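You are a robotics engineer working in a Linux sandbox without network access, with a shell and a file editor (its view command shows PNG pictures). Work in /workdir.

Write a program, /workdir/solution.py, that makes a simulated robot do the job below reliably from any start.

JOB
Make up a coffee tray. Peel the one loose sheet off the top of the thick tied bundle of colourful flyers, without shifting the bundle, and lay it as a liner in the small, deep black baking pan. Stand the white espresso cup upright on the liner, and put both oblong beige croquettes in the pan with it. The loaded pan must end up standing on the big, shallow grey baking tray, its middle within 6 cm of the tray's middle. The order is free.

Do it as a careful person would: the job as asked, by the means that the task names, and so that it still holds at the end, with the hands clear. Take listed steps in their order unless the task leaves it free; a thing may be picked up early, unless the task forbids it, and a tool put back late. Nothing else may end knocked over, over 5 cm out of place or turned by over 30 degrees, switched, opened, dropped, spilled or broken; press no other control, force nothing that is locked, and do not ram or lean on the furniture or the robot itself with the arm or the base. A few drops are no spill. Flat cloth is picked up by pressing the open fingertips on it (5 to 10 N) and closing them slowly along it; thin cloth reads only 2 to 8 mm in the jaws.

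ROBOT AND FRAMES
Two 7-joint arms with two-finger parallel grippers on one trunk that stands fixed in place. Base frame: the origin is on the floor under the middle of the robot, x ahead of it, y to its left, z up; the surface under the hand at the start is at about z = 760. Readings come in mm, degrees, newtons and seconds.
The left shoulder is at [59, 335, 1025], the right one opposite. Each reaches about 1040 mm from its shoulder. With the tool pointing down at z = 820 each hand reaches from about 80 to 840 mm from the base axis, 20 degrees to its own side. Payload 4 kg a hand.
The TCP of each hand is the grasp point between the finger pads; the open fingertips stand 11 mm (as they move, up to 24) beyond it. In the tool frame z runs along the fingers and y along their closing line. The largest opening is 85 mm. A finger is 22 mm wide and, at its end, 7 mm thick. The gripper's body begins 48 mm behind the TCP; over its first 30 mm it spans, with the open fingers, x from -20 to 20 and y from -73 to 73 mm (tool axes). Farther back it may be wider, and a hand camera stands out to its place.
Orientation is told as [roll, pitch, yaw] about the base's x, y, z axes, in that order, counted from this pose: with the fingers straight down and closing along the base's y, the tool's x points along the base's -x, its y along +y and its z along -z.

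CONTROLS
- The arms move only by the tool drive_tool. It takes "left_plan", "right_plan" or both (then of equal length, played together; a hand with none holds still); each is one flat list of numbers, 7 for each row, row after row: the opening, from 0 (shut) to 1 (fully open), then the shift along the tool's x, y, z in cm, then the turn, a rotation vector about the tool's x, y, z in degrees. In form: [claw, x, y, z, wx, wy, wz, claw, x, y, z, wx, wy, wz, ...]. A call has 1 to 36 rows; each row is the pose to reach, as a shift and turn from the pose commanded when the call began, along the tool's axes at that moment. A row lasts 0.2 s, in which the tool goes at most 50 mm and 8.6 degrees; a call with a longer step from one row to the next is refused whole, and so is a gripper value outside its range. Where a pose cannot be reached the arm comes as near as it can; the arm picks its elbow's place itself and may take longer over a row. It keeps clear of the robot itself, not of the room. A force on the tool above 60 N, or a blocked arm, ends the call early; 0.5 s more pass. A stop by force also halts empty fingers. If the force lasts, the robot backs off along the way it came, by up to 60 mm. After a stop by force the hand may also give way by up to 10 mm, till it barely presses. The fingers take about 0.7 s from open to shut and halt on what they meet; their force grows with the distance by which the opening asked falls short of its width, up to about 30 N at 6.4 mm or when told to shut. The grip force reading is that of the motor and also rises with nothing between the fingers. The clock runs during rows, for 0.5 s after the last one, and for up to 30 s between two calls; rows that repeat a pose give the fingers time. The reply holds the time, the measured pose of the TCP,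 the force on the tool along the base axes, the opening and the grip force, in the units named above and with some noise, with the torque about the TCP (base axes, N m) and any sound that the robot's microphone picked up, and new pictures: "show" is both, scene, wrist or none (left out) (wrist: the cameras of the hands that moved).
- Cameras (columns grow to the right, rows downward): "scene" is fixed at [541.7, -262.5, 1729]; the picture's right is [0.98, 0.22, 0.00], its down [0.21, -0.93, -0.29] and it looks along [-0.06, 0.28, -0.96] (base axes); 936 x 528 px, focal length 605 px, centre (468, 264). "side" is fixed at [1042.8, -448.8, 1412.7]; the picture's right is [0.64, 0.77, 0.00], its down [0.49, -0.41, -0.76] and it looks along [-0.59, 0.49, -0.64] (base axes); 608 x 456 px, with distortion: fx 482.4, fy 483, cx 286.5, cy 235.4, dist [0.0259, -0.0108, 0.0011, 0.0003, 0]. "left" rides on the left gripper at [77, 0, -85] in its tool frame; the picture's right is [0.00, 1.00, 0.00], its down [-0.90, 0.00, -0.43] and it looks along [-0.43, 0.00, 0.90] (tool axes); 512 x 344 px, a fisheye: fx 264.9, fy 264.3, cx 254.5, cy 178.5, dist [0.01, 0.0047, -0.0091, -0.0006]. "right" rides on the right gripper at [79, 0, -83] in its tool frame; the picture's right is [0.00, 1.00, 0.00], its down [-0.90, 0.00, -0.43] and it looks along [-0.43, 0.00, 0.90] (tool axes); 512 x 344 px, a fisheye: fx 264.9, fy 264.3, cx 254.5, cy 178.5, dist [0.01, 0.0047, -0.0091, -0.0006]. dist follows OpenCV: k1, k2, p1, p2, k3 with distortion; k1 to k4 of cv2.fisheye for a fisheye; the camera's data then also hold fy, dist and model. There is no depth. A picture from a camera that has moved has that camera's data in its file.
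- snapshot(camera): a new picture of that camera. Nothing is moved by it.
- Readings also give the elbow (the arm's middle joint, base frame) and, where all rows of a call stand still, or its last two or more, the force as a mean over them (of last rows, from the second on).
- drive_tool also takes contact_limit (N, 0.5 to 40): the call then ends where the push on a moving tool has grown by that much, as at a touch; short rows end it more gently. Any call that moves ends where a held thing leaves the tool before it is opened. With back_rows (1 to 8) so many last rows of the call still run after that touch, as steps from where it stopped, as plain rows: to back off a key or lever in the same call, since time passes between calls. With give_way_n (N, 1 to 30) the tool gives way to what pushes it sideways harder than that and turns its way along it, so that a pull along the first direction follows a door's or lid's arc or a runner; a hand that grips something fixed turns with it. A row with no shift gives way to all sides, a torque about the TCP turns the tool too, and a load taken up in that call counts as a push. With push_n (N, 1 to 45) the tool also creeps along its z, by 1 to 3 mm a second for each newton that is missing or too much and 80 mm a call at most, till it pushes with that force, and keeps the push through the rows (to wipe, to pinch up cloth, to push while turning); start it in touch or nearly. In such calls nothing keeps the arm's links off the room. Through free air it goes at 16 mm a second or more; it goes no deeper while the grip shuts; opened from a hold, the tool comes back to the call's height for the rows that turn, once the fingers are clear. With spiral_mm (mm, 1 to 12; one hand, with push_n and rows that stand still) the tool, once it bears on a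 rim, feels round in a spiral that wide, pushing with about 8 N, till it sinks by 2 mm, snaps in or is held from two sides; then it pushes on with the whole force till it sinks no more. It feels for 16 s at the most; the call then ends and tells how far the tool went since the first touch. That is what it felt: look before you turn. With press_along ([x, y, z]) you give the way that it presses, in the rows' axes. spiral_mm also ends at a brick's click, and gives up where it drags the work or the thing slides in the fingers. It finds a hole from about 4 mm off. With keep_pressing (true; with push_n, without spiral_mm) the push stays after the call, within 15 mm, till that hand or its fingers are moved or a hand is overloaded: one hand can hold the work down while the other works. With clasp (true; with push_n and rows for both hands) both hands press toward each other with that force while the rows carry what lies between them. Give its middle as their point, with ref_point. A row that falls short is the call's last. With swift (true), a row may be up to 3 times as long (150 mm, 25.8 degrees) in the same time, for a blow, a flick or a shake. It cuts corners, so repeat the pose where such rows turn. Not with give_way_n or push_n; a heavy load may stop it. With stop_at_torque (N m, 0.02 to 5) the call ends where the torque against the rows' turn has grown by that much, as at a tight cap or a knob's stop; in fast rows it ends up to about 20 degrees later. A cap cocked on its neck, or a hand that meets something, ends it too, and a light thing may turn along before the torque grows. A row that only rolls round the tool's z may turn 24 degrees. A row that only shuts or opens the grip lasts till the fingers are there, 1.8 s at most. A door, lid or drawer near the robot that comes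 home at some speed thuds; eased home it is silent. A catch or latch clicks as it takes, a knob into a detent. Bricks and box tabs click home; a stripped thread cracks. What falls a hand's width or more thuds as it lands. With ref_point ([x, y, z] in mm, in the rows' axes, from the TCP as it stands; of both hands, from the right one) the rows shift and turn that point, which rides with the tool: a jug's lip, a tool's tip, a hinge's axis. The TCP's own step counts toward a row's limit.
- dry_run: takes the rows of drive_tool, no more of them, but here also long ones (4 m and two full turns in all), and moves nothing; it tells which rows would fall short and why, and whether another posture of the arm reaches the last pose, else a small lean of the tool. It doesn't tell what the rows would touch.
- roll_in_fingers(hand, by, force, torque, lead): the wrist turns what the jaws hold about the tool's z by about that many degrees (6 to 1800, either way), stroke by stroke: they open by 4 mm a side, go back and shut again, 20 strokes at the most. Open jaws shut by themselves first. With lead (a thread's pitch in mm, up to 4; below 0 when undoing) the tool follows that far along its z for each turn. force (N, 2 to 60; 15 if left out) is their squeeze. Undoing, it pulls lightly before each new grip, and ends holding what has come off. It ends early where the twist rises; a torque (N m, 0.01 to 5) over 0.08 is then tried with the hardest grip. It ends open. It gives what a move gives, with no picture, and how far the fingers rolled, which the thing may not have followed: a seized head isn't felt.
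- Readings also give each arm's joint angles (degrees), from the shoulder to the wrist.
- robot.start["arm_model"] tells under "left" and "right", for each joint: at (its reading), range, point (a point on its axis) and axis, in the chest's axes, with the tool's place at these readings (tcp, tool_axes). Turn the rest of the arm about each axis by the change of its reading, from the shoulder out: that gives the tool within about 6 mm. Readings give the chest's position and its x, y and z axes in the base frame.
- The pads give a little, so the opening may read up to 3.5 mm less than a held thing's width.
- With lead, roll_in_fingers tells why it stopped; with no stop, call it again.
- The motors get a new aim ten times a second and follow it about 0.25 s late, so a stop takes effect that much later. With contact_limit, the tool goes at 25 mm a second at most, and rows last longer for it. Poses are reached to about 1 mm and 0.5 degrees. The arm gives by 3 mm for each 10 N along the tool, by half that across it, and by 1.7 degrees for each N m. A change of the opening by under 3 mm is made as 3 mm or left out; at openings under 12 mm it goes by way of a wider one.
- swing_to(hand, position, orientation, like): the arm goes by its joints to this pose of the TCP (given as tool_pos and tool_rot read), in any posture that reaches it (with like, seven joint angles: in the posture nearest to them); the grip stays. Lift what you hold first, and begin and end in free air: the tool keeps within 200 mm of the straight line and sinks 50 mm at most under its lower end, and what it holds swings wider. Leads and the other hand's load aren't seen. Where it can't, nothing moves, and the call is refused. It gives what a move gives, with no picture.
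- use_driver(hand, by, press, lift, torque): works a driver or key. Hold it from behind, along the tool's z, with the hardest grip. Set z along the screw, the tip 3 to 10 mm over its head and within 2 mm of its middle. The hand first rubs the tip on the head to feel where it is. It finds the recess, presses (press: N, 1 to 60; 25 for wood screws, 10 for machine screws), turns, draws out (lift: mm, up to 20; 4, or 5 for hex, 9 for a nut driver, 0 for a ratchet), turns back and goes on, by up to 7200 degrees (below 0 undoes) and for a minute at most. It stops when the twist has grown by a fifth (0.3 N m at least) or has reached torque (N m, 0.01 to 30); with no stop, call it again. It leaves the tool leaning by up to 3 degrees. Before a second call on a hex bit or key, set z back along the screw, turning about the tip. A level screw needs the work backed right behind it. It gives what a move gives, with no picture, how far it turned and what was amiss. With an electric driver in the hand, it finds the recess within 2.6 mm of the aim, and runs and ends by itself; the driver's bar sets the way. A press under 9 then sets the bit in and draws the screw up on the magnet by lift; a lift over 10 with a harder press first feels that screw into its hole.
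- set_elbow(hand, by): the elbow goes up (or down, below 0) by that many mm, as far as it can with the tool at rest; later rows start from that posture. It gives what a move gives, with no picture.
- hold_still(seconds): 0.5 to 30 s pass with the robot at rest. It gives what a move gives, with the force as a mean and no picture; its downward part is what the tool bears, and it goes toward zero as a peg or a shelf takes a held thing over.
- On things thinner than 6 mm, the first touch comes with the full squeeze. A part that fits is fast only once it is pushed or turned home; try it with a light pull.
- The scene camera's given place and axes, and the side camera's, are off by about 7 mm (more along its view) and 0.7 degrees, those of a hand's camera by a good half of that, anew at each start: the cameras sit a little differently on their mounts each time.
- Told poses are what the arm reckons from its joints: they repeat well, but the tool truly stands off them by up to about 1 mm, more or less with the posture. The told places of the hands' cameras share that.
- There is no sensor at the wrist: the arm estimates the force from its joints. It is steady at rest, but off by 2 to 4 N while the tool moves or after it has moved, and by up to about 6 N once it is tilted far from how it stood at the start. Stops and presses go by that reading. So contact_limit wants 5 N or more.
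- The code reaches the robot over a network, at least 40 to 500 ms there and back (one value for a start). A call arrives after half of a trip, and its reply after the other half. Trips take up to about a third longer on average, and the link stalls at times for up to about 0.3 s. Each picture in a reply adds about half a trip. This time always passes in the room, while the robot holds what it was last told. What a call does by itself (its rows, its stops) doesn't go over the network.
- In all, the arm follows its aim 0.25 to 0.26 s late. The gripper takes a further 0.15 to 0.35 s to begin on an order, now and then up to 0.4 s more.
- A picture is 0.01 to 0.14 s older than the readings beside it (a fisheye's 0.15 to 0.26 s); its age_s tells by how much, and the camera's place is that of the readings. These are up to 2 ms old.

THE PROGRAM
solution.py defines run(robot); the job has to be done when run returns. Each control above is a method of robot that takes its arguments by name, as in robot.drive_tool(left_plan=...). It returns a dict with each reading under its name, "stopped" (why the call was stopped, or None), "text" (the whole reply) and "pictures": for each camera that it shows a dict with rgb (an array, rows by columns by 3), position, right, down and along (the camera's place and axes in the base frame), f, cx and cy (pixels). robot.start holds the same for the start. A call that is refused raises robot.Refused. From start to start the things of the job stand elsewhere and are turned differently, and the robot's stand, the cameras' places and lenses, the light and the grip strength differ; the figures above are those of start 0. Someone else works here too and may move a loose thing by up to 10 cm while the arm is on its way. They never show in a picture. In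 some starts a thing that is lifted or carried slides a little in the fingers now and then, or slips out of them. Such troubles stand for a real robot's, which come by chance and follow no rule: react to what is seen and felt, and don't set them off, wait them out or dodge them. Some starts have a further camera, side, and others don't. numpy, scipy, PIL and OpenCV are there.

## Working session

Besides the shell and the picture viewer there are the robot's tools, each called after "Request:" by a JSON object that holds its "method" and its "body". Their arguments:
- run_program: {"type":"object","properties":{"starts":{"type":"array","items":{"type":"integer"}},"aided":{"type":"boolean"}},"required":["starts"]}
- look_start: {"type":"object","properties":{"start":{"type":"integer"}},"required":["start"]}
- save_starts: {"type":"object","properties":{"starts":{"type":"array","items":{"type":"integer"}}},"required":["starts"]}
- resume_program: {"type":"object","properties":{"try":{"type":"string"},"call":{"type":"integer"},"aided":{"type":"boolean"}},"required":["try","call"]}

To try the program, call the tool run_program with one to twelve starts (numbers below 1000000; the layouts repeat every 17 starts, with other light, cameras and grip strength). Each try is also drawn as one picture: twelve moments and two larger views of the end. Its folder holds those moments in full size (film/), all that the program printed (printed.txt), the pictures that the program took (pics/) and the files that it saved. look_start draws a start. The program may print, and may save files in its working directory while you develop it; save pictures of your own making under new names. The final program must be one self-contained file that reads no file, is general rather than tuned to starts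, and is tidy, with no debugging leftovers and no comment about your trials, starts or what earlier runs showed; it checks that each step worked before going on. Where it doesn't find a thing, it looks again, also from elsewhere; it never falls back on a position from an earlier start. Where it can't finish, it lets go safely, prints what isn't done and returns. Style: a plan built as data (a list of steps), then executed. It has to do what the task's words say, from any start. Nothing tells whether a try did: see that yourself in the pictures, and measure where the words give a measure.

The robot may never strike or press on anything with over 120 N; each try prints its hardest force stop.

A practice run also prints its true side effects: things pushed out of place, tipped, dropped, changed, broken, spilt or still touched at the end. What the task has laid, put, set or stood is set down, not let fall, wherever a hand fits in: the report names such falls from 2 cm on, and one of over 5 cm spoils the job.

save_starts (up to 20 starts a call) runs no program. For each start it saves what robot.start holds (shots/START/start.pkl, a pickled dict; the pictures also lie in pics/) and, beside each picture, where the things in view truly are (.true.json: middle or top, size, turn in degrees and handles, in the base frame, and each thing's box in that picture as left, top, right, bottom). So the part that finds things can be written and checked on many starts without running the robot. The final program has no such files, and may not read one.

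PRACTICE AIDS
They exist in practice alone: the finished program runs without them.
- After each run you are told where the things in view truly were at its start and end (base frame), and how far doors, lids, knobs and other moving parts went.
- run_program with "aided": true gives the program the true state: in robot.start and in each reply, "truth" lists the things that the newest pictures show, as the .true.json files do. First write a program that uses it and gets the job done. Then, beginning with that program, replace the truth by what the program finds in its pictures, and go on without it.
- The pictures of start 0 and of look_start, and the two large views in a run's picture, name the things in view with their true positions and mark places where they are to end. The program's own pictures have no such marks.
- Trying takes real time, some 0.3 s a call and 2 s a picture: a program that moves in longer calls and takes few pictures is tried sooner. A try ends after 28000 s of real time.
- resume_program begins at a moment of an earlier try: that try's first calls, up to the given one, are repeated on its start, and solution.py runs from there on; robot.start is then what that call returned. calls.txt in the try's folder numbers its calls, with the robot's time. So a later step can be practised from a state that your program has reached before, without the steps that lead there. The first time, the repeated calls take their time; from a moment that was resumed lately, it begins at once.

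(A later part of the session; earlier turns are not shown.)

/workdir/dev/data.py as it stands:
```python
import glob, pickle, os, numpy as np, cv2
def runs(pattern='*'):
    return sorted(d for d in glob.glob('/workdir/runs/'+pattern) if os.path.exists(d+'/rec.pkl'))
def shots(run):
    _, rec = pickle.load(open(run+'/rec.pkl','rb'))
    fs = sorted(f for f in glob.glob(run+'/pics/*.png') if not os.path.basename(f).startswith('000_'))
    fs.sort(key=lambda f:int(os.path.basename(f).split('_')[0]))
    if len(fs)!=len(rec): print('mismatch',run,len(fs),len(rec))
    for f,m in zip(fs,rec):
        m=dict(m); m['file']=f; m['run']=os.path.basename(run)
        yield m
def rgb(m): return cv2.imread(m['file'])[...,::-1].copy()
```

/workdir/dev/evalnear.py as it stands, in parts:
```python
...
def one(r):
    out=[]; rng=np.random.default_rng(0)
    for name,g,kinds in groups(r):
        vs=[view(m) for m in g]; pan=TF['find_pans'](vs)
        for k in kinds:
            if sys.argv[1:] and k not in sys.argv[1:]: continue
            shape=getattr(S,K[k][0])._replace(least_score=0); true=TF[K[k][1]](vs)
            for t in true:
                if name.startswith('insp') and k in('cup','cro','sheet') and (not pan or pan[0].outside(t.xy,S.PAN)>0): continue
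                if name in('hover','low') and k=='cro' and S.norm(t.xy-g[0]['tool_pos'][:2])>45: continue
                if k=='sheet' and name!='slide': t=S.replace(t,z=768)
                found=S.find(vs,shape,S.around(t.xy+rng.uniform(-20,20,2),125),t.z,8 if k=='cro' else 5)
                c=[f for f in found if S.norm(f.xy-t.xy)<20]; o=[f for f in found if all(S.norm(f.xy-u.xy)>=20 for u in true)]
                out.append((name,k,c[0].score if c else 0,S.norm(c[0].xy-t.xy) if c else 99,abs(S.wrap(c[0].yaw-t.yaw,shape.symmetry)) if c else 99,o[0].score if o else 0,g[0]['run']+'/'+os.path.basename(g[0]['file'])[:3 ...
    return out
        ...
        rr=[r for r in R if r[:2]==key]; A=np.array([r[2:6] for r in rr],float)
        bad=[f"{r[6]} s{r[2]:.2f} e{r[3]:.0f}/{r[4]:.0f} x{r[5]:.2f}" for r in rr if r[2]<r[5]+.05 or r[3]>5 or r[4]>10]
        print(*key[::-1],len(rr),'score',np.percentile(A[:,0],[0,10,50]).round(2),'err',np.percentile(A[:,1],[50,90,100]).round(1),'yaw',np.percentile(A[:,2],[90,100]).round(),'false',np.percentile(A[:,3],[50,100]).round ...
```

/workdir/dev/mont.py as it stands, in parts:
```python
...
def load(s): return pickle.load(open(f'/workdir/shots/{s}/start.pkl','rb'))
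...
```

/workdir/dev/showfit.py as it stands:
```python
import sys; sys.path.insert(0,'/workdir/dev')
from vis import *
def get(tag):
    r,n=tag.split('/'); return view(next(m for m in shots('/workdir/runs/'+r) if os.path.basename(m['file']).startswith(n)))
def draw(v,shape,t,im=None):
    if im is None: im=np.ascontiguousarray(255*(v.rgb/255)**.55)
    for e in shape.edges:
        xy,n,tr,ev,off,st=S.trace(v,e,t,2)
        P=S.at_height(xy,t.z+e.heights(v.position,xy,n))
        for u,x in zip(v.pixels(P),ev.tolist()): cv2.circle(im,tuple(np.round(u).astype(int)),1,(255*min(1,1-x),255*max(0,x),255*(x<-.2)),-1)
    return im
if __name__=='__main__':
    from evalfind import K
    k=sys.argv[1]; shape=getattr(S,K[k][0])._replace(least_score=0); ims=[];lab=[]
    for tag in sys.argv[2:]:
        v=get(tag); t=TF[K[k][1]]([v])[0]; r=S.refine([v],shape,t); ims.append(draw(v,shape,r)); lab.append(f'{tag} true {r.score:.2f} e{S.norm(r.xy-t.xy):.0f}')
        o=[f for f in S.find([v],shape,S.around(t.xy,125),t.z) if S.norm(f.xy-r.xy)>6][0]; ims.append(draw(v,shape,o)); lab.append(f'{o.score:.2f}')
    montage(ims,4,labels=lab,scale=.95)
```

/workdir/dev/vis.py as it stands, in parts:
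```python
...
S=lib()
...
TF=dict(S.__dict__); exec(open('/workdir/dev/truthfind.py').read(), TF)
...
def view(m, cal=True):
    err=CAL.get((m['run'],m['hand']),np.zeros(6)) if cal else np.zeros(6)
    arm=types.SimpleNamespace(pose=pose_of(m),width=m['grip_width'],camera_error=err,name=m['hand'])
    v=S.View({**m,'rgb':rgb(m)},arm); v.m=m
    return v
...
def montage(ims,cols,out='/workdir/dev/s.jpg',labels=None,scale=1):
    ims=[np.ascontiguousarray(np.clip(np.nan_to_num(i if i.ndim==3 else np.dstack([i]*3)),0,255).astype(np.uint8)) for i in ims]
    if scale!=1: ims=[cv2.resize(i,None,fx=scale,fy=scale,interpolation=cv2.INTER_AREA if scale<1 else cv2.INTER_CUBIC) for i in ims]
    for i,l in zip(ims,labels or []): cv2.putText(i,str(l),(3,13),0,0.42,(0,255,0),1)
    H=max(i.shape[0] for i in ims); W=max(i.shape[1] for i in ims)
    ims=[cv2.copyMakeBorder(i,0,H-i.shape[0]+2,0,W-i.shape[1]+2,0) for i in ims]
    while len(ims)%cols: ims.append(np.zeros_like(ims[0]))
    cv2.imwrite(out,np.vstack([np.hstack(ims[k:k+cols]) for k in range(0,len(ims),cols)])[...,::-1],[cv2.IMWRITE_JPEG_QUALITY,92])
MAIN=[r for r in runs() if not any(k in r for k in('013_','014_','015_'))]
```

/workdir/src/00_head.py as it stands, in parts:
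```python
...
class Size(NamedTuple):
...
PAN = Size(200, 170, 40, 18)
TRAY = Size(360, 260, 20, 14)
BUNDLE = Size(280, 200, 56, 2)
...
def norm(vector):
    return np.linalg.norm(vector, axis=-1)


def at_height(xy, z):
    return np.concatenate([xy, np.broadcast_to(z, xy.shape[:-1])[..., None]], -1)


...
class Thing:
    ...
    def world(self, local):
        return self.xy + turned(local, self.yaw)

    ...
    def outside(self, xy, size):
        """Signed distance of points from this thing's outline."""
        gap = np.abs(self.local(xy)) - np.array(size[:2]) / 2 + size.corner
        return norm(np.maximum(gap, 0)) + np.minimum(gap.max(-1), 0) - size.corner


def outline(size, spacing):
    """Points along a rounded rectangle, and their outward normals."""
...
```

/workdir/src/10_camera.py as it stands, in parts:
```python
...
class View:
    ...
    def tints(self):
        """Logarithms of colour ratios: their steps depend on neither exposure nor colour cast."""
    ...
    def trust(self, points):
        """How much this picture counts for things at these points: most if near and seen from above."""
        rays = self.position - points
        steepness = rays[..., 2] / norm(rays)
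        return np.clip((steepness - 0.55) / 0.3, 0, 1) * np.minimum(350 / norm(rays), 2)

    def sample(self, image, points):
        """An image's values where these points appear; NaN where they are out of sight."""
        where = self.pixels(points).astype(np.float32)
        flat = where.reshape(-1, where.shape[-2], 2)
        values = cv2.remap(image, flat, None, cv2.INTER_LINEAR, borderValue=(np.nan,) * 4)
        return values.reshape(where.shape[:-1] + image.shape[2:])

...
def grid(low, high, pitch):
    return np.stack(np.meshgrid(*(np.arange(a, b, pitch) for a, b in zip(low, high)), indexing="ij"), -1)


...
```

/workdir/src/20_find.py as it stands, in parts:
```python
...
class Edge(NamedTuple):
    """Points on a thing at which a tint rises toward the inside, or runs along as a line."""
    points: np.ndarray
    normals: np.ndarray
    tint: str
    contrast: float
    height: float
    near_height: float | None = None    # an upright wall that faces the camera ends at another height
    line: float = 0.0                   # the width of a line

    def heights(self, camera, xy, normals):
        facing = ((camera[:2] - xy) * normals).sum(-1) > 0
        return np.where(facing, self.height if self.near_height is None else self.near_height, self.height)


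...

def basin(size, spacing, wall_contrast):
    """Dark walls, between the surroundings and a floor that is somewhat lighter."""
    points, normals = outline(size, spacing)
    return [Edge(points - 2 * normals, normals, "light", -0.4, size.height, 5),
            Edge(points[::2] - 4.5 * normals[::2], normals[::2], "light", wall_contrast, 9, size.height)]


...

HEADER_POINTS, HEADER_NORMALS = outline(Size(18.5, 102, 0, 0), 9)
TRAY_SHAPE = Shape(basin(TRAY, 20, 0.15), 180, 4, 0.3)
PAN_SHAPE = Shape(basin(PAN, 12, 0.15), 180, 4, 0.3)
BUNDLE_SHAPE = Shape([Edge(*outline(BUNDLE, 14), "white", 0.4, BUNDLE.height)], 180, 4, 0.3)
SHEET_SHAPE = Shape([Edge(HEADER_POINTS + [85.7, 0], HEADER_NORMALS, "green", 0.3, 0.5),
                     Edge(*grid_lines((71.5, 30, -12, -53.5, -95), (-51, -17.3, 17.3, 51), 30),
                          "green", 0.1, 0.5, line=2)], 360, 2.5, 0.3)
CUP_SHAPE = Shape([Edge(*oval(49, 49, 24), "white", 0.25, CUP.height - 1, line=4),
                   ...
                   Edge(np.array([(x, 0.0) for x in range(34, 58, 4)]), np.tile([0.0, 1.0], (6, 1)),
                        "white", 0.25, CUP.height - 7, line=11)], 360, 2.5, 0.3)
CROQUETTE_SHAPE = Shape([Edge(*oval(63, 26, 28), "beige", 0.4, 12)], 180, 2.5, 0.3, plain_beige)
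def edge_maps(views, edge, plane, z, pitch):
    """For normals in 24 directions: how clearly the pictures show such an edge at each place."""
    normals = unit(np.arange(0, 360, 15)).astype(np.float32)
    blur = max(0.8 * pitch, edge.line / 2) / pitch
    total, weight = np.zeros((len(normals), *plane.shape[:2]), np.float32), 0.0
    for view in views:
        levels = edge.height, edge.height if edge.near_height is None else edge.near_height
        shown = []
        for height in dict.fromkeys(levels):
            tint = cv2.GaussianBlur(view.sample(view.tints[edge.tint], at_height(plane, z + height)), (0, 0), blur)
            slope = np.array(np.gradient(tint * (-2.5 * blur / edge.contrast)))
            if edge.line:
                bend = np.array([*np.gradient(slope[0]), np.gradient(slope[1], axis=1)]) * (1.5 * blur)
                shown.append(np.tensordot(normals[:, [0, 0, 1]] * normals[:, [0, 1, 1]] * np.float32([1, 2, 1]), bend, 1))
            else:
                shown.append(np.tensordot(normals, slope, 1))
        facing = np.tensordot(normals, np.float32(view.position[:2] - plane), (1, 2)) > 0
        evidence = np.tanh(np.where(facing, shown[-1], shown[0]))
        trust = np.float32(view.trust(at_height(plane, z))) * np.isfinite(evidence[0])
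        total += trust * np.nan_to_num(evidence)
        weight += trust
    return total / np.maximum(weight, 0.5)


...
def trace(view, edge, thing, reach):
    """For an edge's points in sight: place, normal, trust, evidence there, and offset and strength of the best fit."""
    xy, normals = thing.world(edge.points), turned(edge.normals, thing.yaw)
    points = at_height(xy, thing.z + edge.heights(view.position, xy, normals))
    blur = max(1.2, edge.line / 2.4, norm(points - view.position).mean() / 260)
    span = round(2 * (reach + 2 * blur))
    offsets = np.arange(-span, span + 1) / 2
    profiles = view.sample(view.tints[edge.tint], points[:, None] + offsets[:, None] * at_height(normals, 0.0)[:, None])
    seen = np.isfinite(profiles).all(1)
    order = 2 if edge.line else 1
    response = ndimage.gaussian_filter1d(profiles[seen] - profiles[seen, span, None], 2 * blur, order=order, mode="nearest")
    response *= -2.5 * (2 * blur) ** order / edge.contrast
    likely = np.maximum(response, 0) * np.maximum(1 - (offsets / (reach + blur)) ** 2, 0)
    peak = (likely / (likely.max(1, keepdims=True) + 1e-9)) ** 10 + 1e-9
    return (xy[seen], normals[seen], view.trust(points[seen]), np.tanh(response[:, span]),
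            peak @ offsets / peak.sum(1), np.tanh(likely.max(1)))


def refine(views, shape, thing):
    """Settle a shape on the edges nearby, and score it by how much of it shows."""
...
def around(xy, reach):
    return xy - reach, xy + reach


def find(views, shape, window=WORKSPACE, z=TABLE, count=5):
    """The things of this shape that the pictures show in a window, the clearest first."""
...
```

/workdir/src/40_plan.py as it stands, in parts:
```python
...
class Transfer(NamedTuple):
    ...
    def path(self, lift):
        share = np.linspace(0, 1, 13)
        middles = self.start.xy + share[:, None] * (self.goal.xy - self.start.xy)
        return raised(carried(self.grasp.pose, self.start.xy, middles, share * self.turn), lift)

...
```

View /workdir/dev/s.jpg

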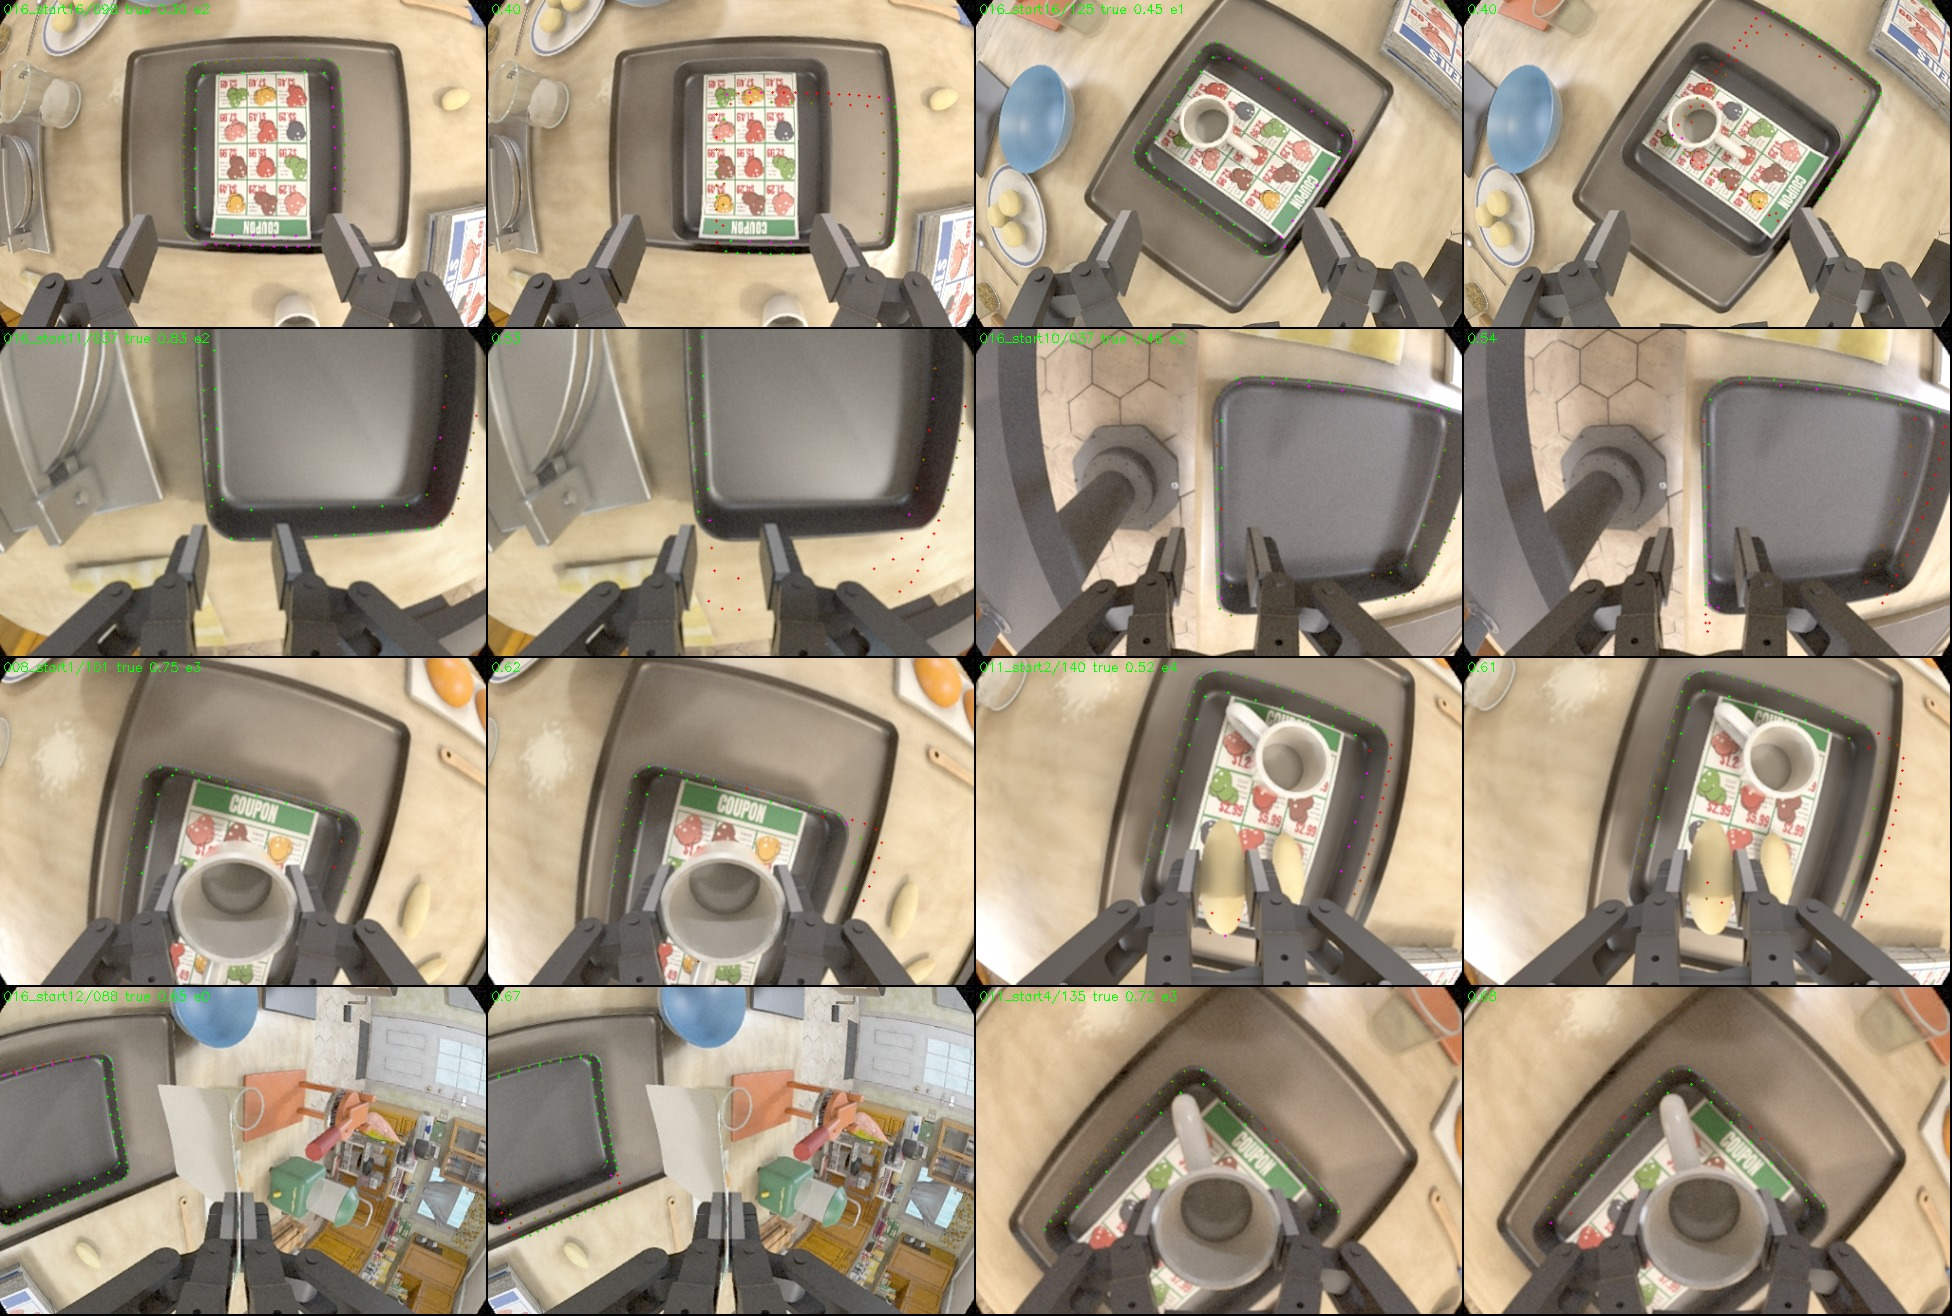

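```bash
cd /workdir && cat > /tmp/t.py <<'E'
import sys; sys.path.insert(0,'dev')
from vis import *
import warnings; warnings.simplefilter('ignore')
px=.5
g=S.grid([-170,-130],[170,130],px)[::-1,::-1]
acc=[]; one=[]
for r in MAIN:
    for m in shots(r):
        if m['hand']=='right' and (m['where'].startswith('survey') or 'slide_sheet' in m['where'] or m['where']=='lay_liner/look' and m['grip_width']>80):
            v=view(m); b=TF['find_bundles']([v]); t=TF['find_sheets']([v])
            if not b or not t: continue
            P=S.at_height(b[0].world(g),816.); im=v.sample(v.rgb,P); im[~np.isfinite(v.sample(v.tints['light'],P))|(v.trust(P)<.5)]=np.nan
            if 'survey' not in m['where'] and len(one)<2: one.append(im.copy())
            im[t[0].outside(P[...,:2],S.SHEET)<3]=np.nan
            if len(acc)<60: acc.append(im.astype(np.float16))
B=np.nanmedian(np.array(acc,np.float32),0); L=np.log(B+12); bl=L@[-1,0,1]
montage(one+[B,128+bl*150],4,scale=.9)
xs=g[:,0,0]; ys=g[0,:,1]
from scipy.signal import find_peaks
a=np.nan_to_num(np.nanmedian(bl[:,(ys<65)&(ys>-90)],1)); print('x lines',xs[find_peaks(a,prominence=.08)[0]])
a=np.nan_to_num(np.nanmedian(bl[np.abs(xs)<130],0)); print('y lines',ys[find_peaks(a,prominence=.08)[0]], ys[a>.35][[0,-1]])
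a=np.nan_to_num(np.nanmedian(bl[:,(ys<88)&(ys>78)],1)); print(xs[a>.35][[0,-1]],a.max())
for sel in ((xs>60)&(xs<130),(xs<-90)&(xs>-130)):
  a=np.nanmedian(L[sel][...,2],0); d=np.gradient(a); print('y edges',ys[find_peaks(np.nan_to_num(np.abs(d)),height=.02)[0]])
a=np.nanmedian(L[:,np.abs(ys)<90][...,2],1); d=np.gradient(a); print('x edges',xs[find_peaks(np.nan_to_num(np.abs(d)),height=.03)[0]])
E
python3 /tmp/t.py
```

```text
x lines [ 129.5   85.    45.5  -36.  -122.5]Traceback (most recent call last):
  File "/tmp/t.py", line 21, in <module>
    a=np.nan_to_num(np.nanmedian(bl[np.abs(xs)<130],0)); print('y lines',ys[find_peaks(a,prominence=.08)[0]], ys[a>.35][[0,-1]])
                                                                                                              ~~~~~~~~~^^^^^^^^
IndexError: index 0 is out of bounds for axis 0 with size 0
```

View /workdir/dev/s.jpg

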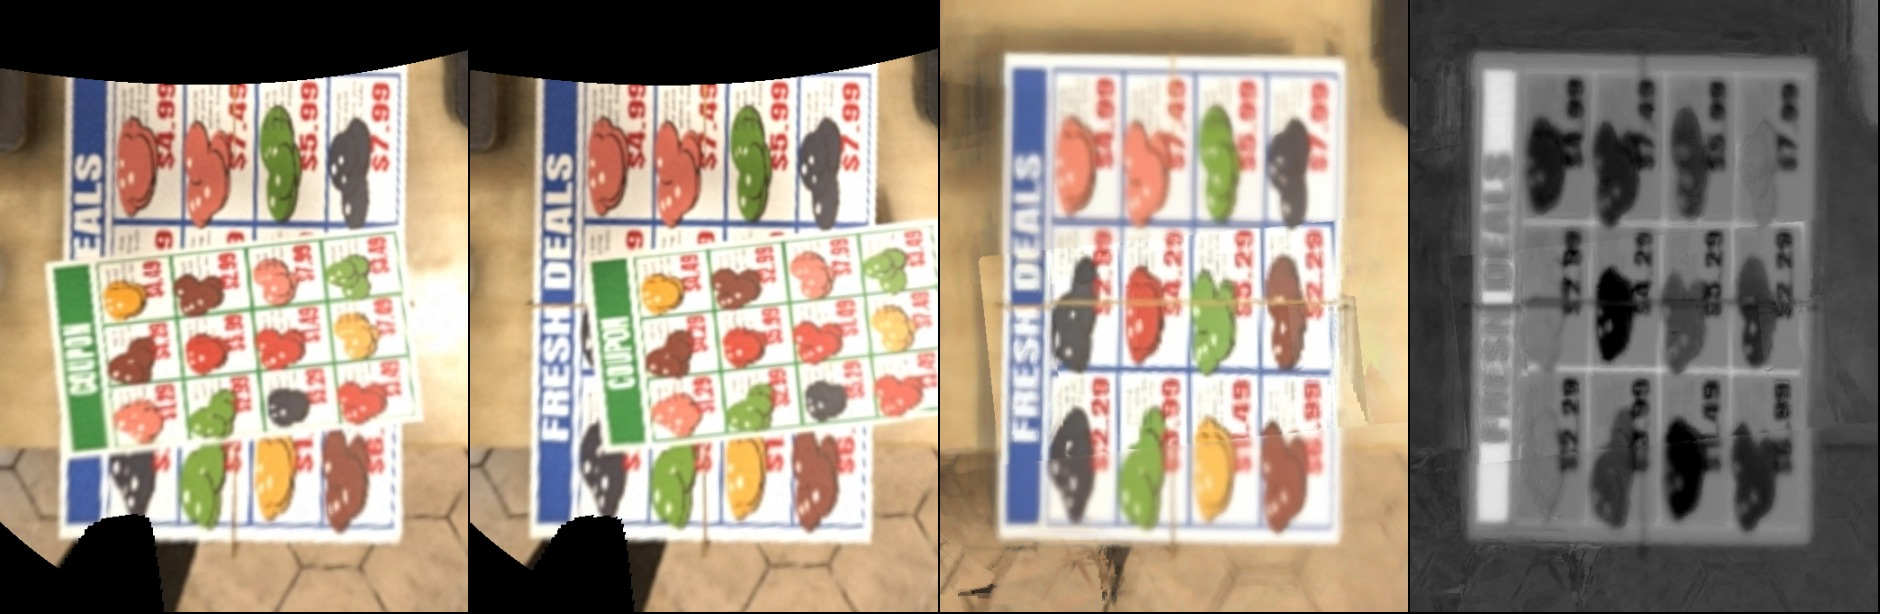

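```bash
cd /workdir && python3 - <<'E'
p='/workdir/src/20_find.py'; s=open(p).read()
s=s.replace('''    line: float = 0.0                   # the width of a line
''','''    blur: float = 1.2
    is_line: bool = False
''')
s=s.replace('"light", -0.4, size.height, 5)','"light", -0.4, size.height, 5, blur=2)').replace('wall_contrast, 9, size.height)','0.15, 9, size.height, blur=2.5)')
s=s.replace("def basin(size, spacing, wall_contrast)","def basin(size, spacing)").replace("basin(TRAY, 20, 0.15)","basin(TRAY, 20)").replace("basin(PAN, 12, 0.15)","basin(PAN, 12)")
s=s.replace("Edge(*outline(BUNDLE, 14), \"white\", 0.4, BUNDLE.height)","Edge(*outline(TOP_FLYER, 14), \"white\", 0.3, BUNDLE.height, blur=1.5)")
s=s.replace("0.5, line=2)","0.5, is_line=True)").replace("line=4)","blur=1.7, is_line=True)").replace("line=11)","blur=4.5, is_line=True)")
s=s.replace("blur = max(0.8 * pitch, edge.line / 2) / pitch","blur = max(0.8, edge.blur / pitch)").replace("if edge.line:","if edge.is_line:")
s=s.replace("max(1.2, edge.line / 2.4, norm","max(edge.blur, norm").replace("2 if edge.line else 1","2 if edge.is_line else 1")
s=s.replace("HEADER_POINTS, HEADER_NORMALS =","TOP_FLYER = Size(272, 190, 0, 0)\nHEADER_POINTS, HEADER_NORMALS =")
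s+='''

def follow(views, shape, thing):
    """A thing that was seen before: where it was, unless it shows more clearly somewhere near."""
    stayed = refine(views, shape, thing)
    for rival in find(views, shape, around(thing.xy, 125), thing.z):
        if stayed.score < shape.least_score or rival.score > stayed.score + 0.18:
            return rival
    return stayed if stayed.score >= shape.least_score else None
'''
open(p,'w').write(s)
p='/workdir/dev/evalnear.py'; s=open(p).read()
s=s.replace("                c=[f for f in found if S.norm(f.xy-t.xy)<20];","                c=[S.refine(vs,shape,S.replace(t,xy=t.xy+rng.uniform(-3,3,2),yaw=t.yaw+rng.uniform(-2,2)))];")
s=s.replace("r[2]<r[5]+.05","r[2]<r[5]-.1")
open(p,'w').write(s)
E
export OMP_NUM_THREADS=1 OPENBLAS_NUM_THREADS=1; python3 dev/evalnear.py; python3 dev/evalfind.py tray pan bundle | cut -c1-150
```

```text
bundle slide 30 score [0.45 0.54 0.64] err [4.5 5.2 6.1] yaw [1. 1.] false [0.4  0.59] 6 ['011_start8/058 s0.59 e5/1 x0.40', '011_start8/068 s0.76 e5/1 x0.59', '016_start12/063 s0.60 e5/1 x0.38']
cro hover 31 score [0.68 0.81 0.89] err [1.6 3.2 4.5] yaw [2. 2.] false [0.03 0.45] 0 []
cro inspect1 27 score [0.39 0.48 0.63] err [2.3 3.6 4.8] yaw [4. 6.] false [0.08 0.17] 0 []
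cro inspect2 18 score [0.64 0.7  0.8 ] err [1.5 3.4 4.1] yaw [3. 3.] false [0.05 0.1 ] 0 []
cro low 12 score [0.6  0.62 0.83] err [1.5 2.4 2.7] yaw [2. 4.] false [0.09 0.2 ] 0 []
cup hold_put_cro 30 score [0.07 0.88 0.97] err [1.9 3.2 3.3] yaw [1. 2.] false [0.46 0.64] 1 ['016_start13/169 s0.07 e1/0 x0.43']
cup hover 15 score [0.88 0.89 0.96] err [0.7 1.9 2.7] yaw [1. 2.] false [0.35 0.52] 0 []
cup inspect1 27 score [0.93 0.93 0.96] err [1.2 2.3 2.5] yaw [2. 4.] false [0.5 0.6] 0 []
cup inspect2 18 score [0.94 0.95 0.97] err [1.3 2.1 2.3] yaw [2. 2.] false [0.45 0.52] 0 []
cup low 6 score [0.82 0.85 0.89] err [0.8 1.2 1.2] yaw [1. 2.] false [0.5  0.59] 0 []
pan hold_put_cro 30 score [0.27 0.37 0.66] err [2.8 5.5 8.6] yaw [1. 3.] false [0.62 0.77] 12 ['011_start2/140 s0.59 e3/0 x0.70', '011_start3/142 s0.37 e5/0 x0.62', '011_start6/125 s0.53 e4/0 x0.75']
pan hold_sheet0 2 score [-0.09 -0.06  0.03] err [1.7 2.  2.1] yaw [1. 1.] false [0.65 0.66] 2 ['016_start12/092 s0.15 e1/1 x0.64', '016_start16/091 s-0.09 e2/0 x0.66']
pan hold_sheet1 11 score [0.57 0.62 0.71] err [1.1 2.3 2.9] yaw [0. 0.] false [0.57 0.62] 0 []
pan hold_stand_c 15 score [0.51 0.56 0.75] err [2.4 3.5 4.6] yaw [1. 1.] false [0.61 0.78] 0 []
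pan hover 23 score [0.5  0.52 0.64] err [1.3 2.  2.6] yaw [1. 1.] false [0.35 0.5 ] 0 []
pan inspect1 45 score [0.52 0.58 0.71] err [2.3 3.2 3.6] yaw [1. 1.] false [0.56 0.64] 0 []
pan inspect2 30 score [0.46 0.53 0.85] err [1.2 2.1 2.4] yaw [1. 1.] false [0.56 0.61] 0 []
pan low 13 score [0.24 0.33 0.59] err [1.5 1.8 2. ] yaw [1. 1.] false [0.45 0.63] 0 []
sheet inspect1 36 score [0.01 0.16 0.43] err [2.7 4.2 5.1] yaw [2. 4.] false [0.28 0.39] 5 ['011_start5/152 s0.41 e5/0 x0.27', '011_start6/089 s0.06 e2/3 x0.20', '011_start6/111 s0.02 e2/2 x0.14']
sheet inspect2 8 score [0.13 0.34 0.48] err [2.4 2.9 2.9] yaw [1. 1.] false [0.33 0.45] 1 ['016_start12/127 s0.13 e1/0 x0.29']
sheet slide 30 score [0.47 0.51 0.59] err [1.3 1.8 2.5] yaw [0. 0.] false [0.37 0.45] 0 []
tray hold_put_pan 19 score [0.45 0.46 0.49] err [2.2 3.1 4.5] yaw [0. 1.] false [0.53 0.72] 2 ['016_start14/046 s0.49 e2/0 x0.60', '016_start15/084 s0.48 e1/0 x0.65']
tray inspect1 45 score [0.56 0.85 0.96] err [1.5 2.4 3.4] yaw [0. 0.] false [0.67 0.71] 0 []
tray inspect2 30 score [0.94 0.95 0.97] err [1.2 1.9 2.4] yaw [0. 0.] false [0.71 0.78] 0 []
1 tray 0.69 e0.8/0 (x0.42@789,50) 1.6s | pan 0.57 e0.6/0 (x0.28@799,5) 1.0s | bundle 0.73 e4.6/-1 (x0.46@438,-389) 0.5s
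0 tray 0.61 e1.3/0 (x0.32@723,135) | pan 0.61 e1.2/0 (x0.30@444,331) | bundle 0.71 e4.8/-1 (x0.40@516,-230)
2 tray 0.49 e2.5/-0 (x0.35@764,48) | pan 0.65 e2.4/-0 (x0.34@327,81) | bundle 0.68 e2.7/-1 (x0.41@523,-187)
3 tray 0.61 e1.8/-0 (x0.40@785,-1) | pan 0.56 e0.2/-0 (x0.29@675,-480) | bundle 0.69 e3.3/-1 (x0.36@514,-231)
5 tray 0.55 e1.9/0 (x0.38@842,51) | pan 0.52 e0.9/0 (x0.36@338,356) | bundle 0.69 e4.6/-1 (x0.39@524,-180)
7 tray 0.55 e1.3/-0 (x0.36@792,51) | pan 0.69 e0.9/-0 (x0.26@798,5) | bundle 0.68 e4.9/-1 (x0.46@438,-388)
8 tray 0.56 e2.1/-0 (x0.36@715,50) | pan 0.58 e2.4/0 (x0.28@797,3) | bundle 0.69 e3.9/-1 (x0.47@436,-387)
10 tray 0.69 e0.4/-0 (x0.42@717,-0) | pan 0.52 e1.7/0 (x0.27@813,-29) | bundle 0.73 e3.2/-1 (x0.37@514,-231)
11 tray 0.60 e0.9/0 (x0.38@758,50) | pan 0.59 e1.2/-0 (x0.27@337,357) | bundle 0.70 e4.7/-1 (x0.41@435,-388)
12 tray 0.78 e1.1/0 (x0.41@737,-0) | pan 0.57 e1.2/-0 (x0.34@609,-43) | bundle 0.75 e4.8/-1 (x0.41@466,-232)
13 tray 0.72 e0.8/-0 (x0.39@736,48) | pan 0.57 e0.4/-0 (x0.19@631,-422) | bundle 0.71 e4.3/-1 (x0.45@425,-178)
14 tray 0.77 e0.8/0 (x0.41@742,-0) | pan 0.60 e1.3/-0 (x0.34@610,-43) | bundle 0.75 e5.3/-1 (x0.38@426,-227)
15 tray 0.69 e1.2/0 (x0.37@740,100) | pan 0.69 e0.4/1 (x0.33@516,410) | bundle 0.71 e5.1/-1 (x0.44@424,-229)
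16 tray 0.74 e0.8/0 (x0.35@706,7) | pan 0.63 e1.9/-0 (x0.30@735,-41) | bundle 0.74 e4.6/-1 (x0.37@475,-233)
4 tray 0.60 e1.1/-0 (x0.40@842,-1) | pan 0.60 e0.2/0 (x0.39@331,239) | bundle 0.68 e2.9/-1 (x0.38@523,-238)
6 tray 0.52 e1.7/-0 (x0.35@765,48) | pan 0.65 e0.9/-0 (x0.27@533,269) | bundle 0.69 e2.9/-1 (x0.36@523,-179)
9 tray 0.75 e0.8/0 (x0.39@705,62) | pan 0.61 e1.1/0 (x0.34@460,421) | bundle 0.68 e4.3/-1 (x0.43@438,-391)
```

```bash
cd /workdir && tags=$(python3 -c "
import pickle
R=pickle.load(open('/tmp/near.pkl','rb'))
R=[r for r in R if r[1]=='pan' and r[0] in('low','hold_put_cro','inspect2')]
R.sort(key=lambda r:r[2]-r[5]); print(*[r[6] for r in R if r[0]=='hold_put_cro'][:5],*[r[6] for r in R if r[0]=='low'][:2],*[r[6] for r in R if r[0]=='inspect2'][:1])"); echo $tags; sed -i 's/.astype(int)),1,(255/.astype(int)),2,(255/' dev/showfit.py; python3 dev/showfit.py pan $tags && echo ok
```

```text
011_start8/178 011_start3/142 011_start8/158 011_start7/125 011_start6/125 016_start9/037 016_start10/037 016_start16/153
ok
```

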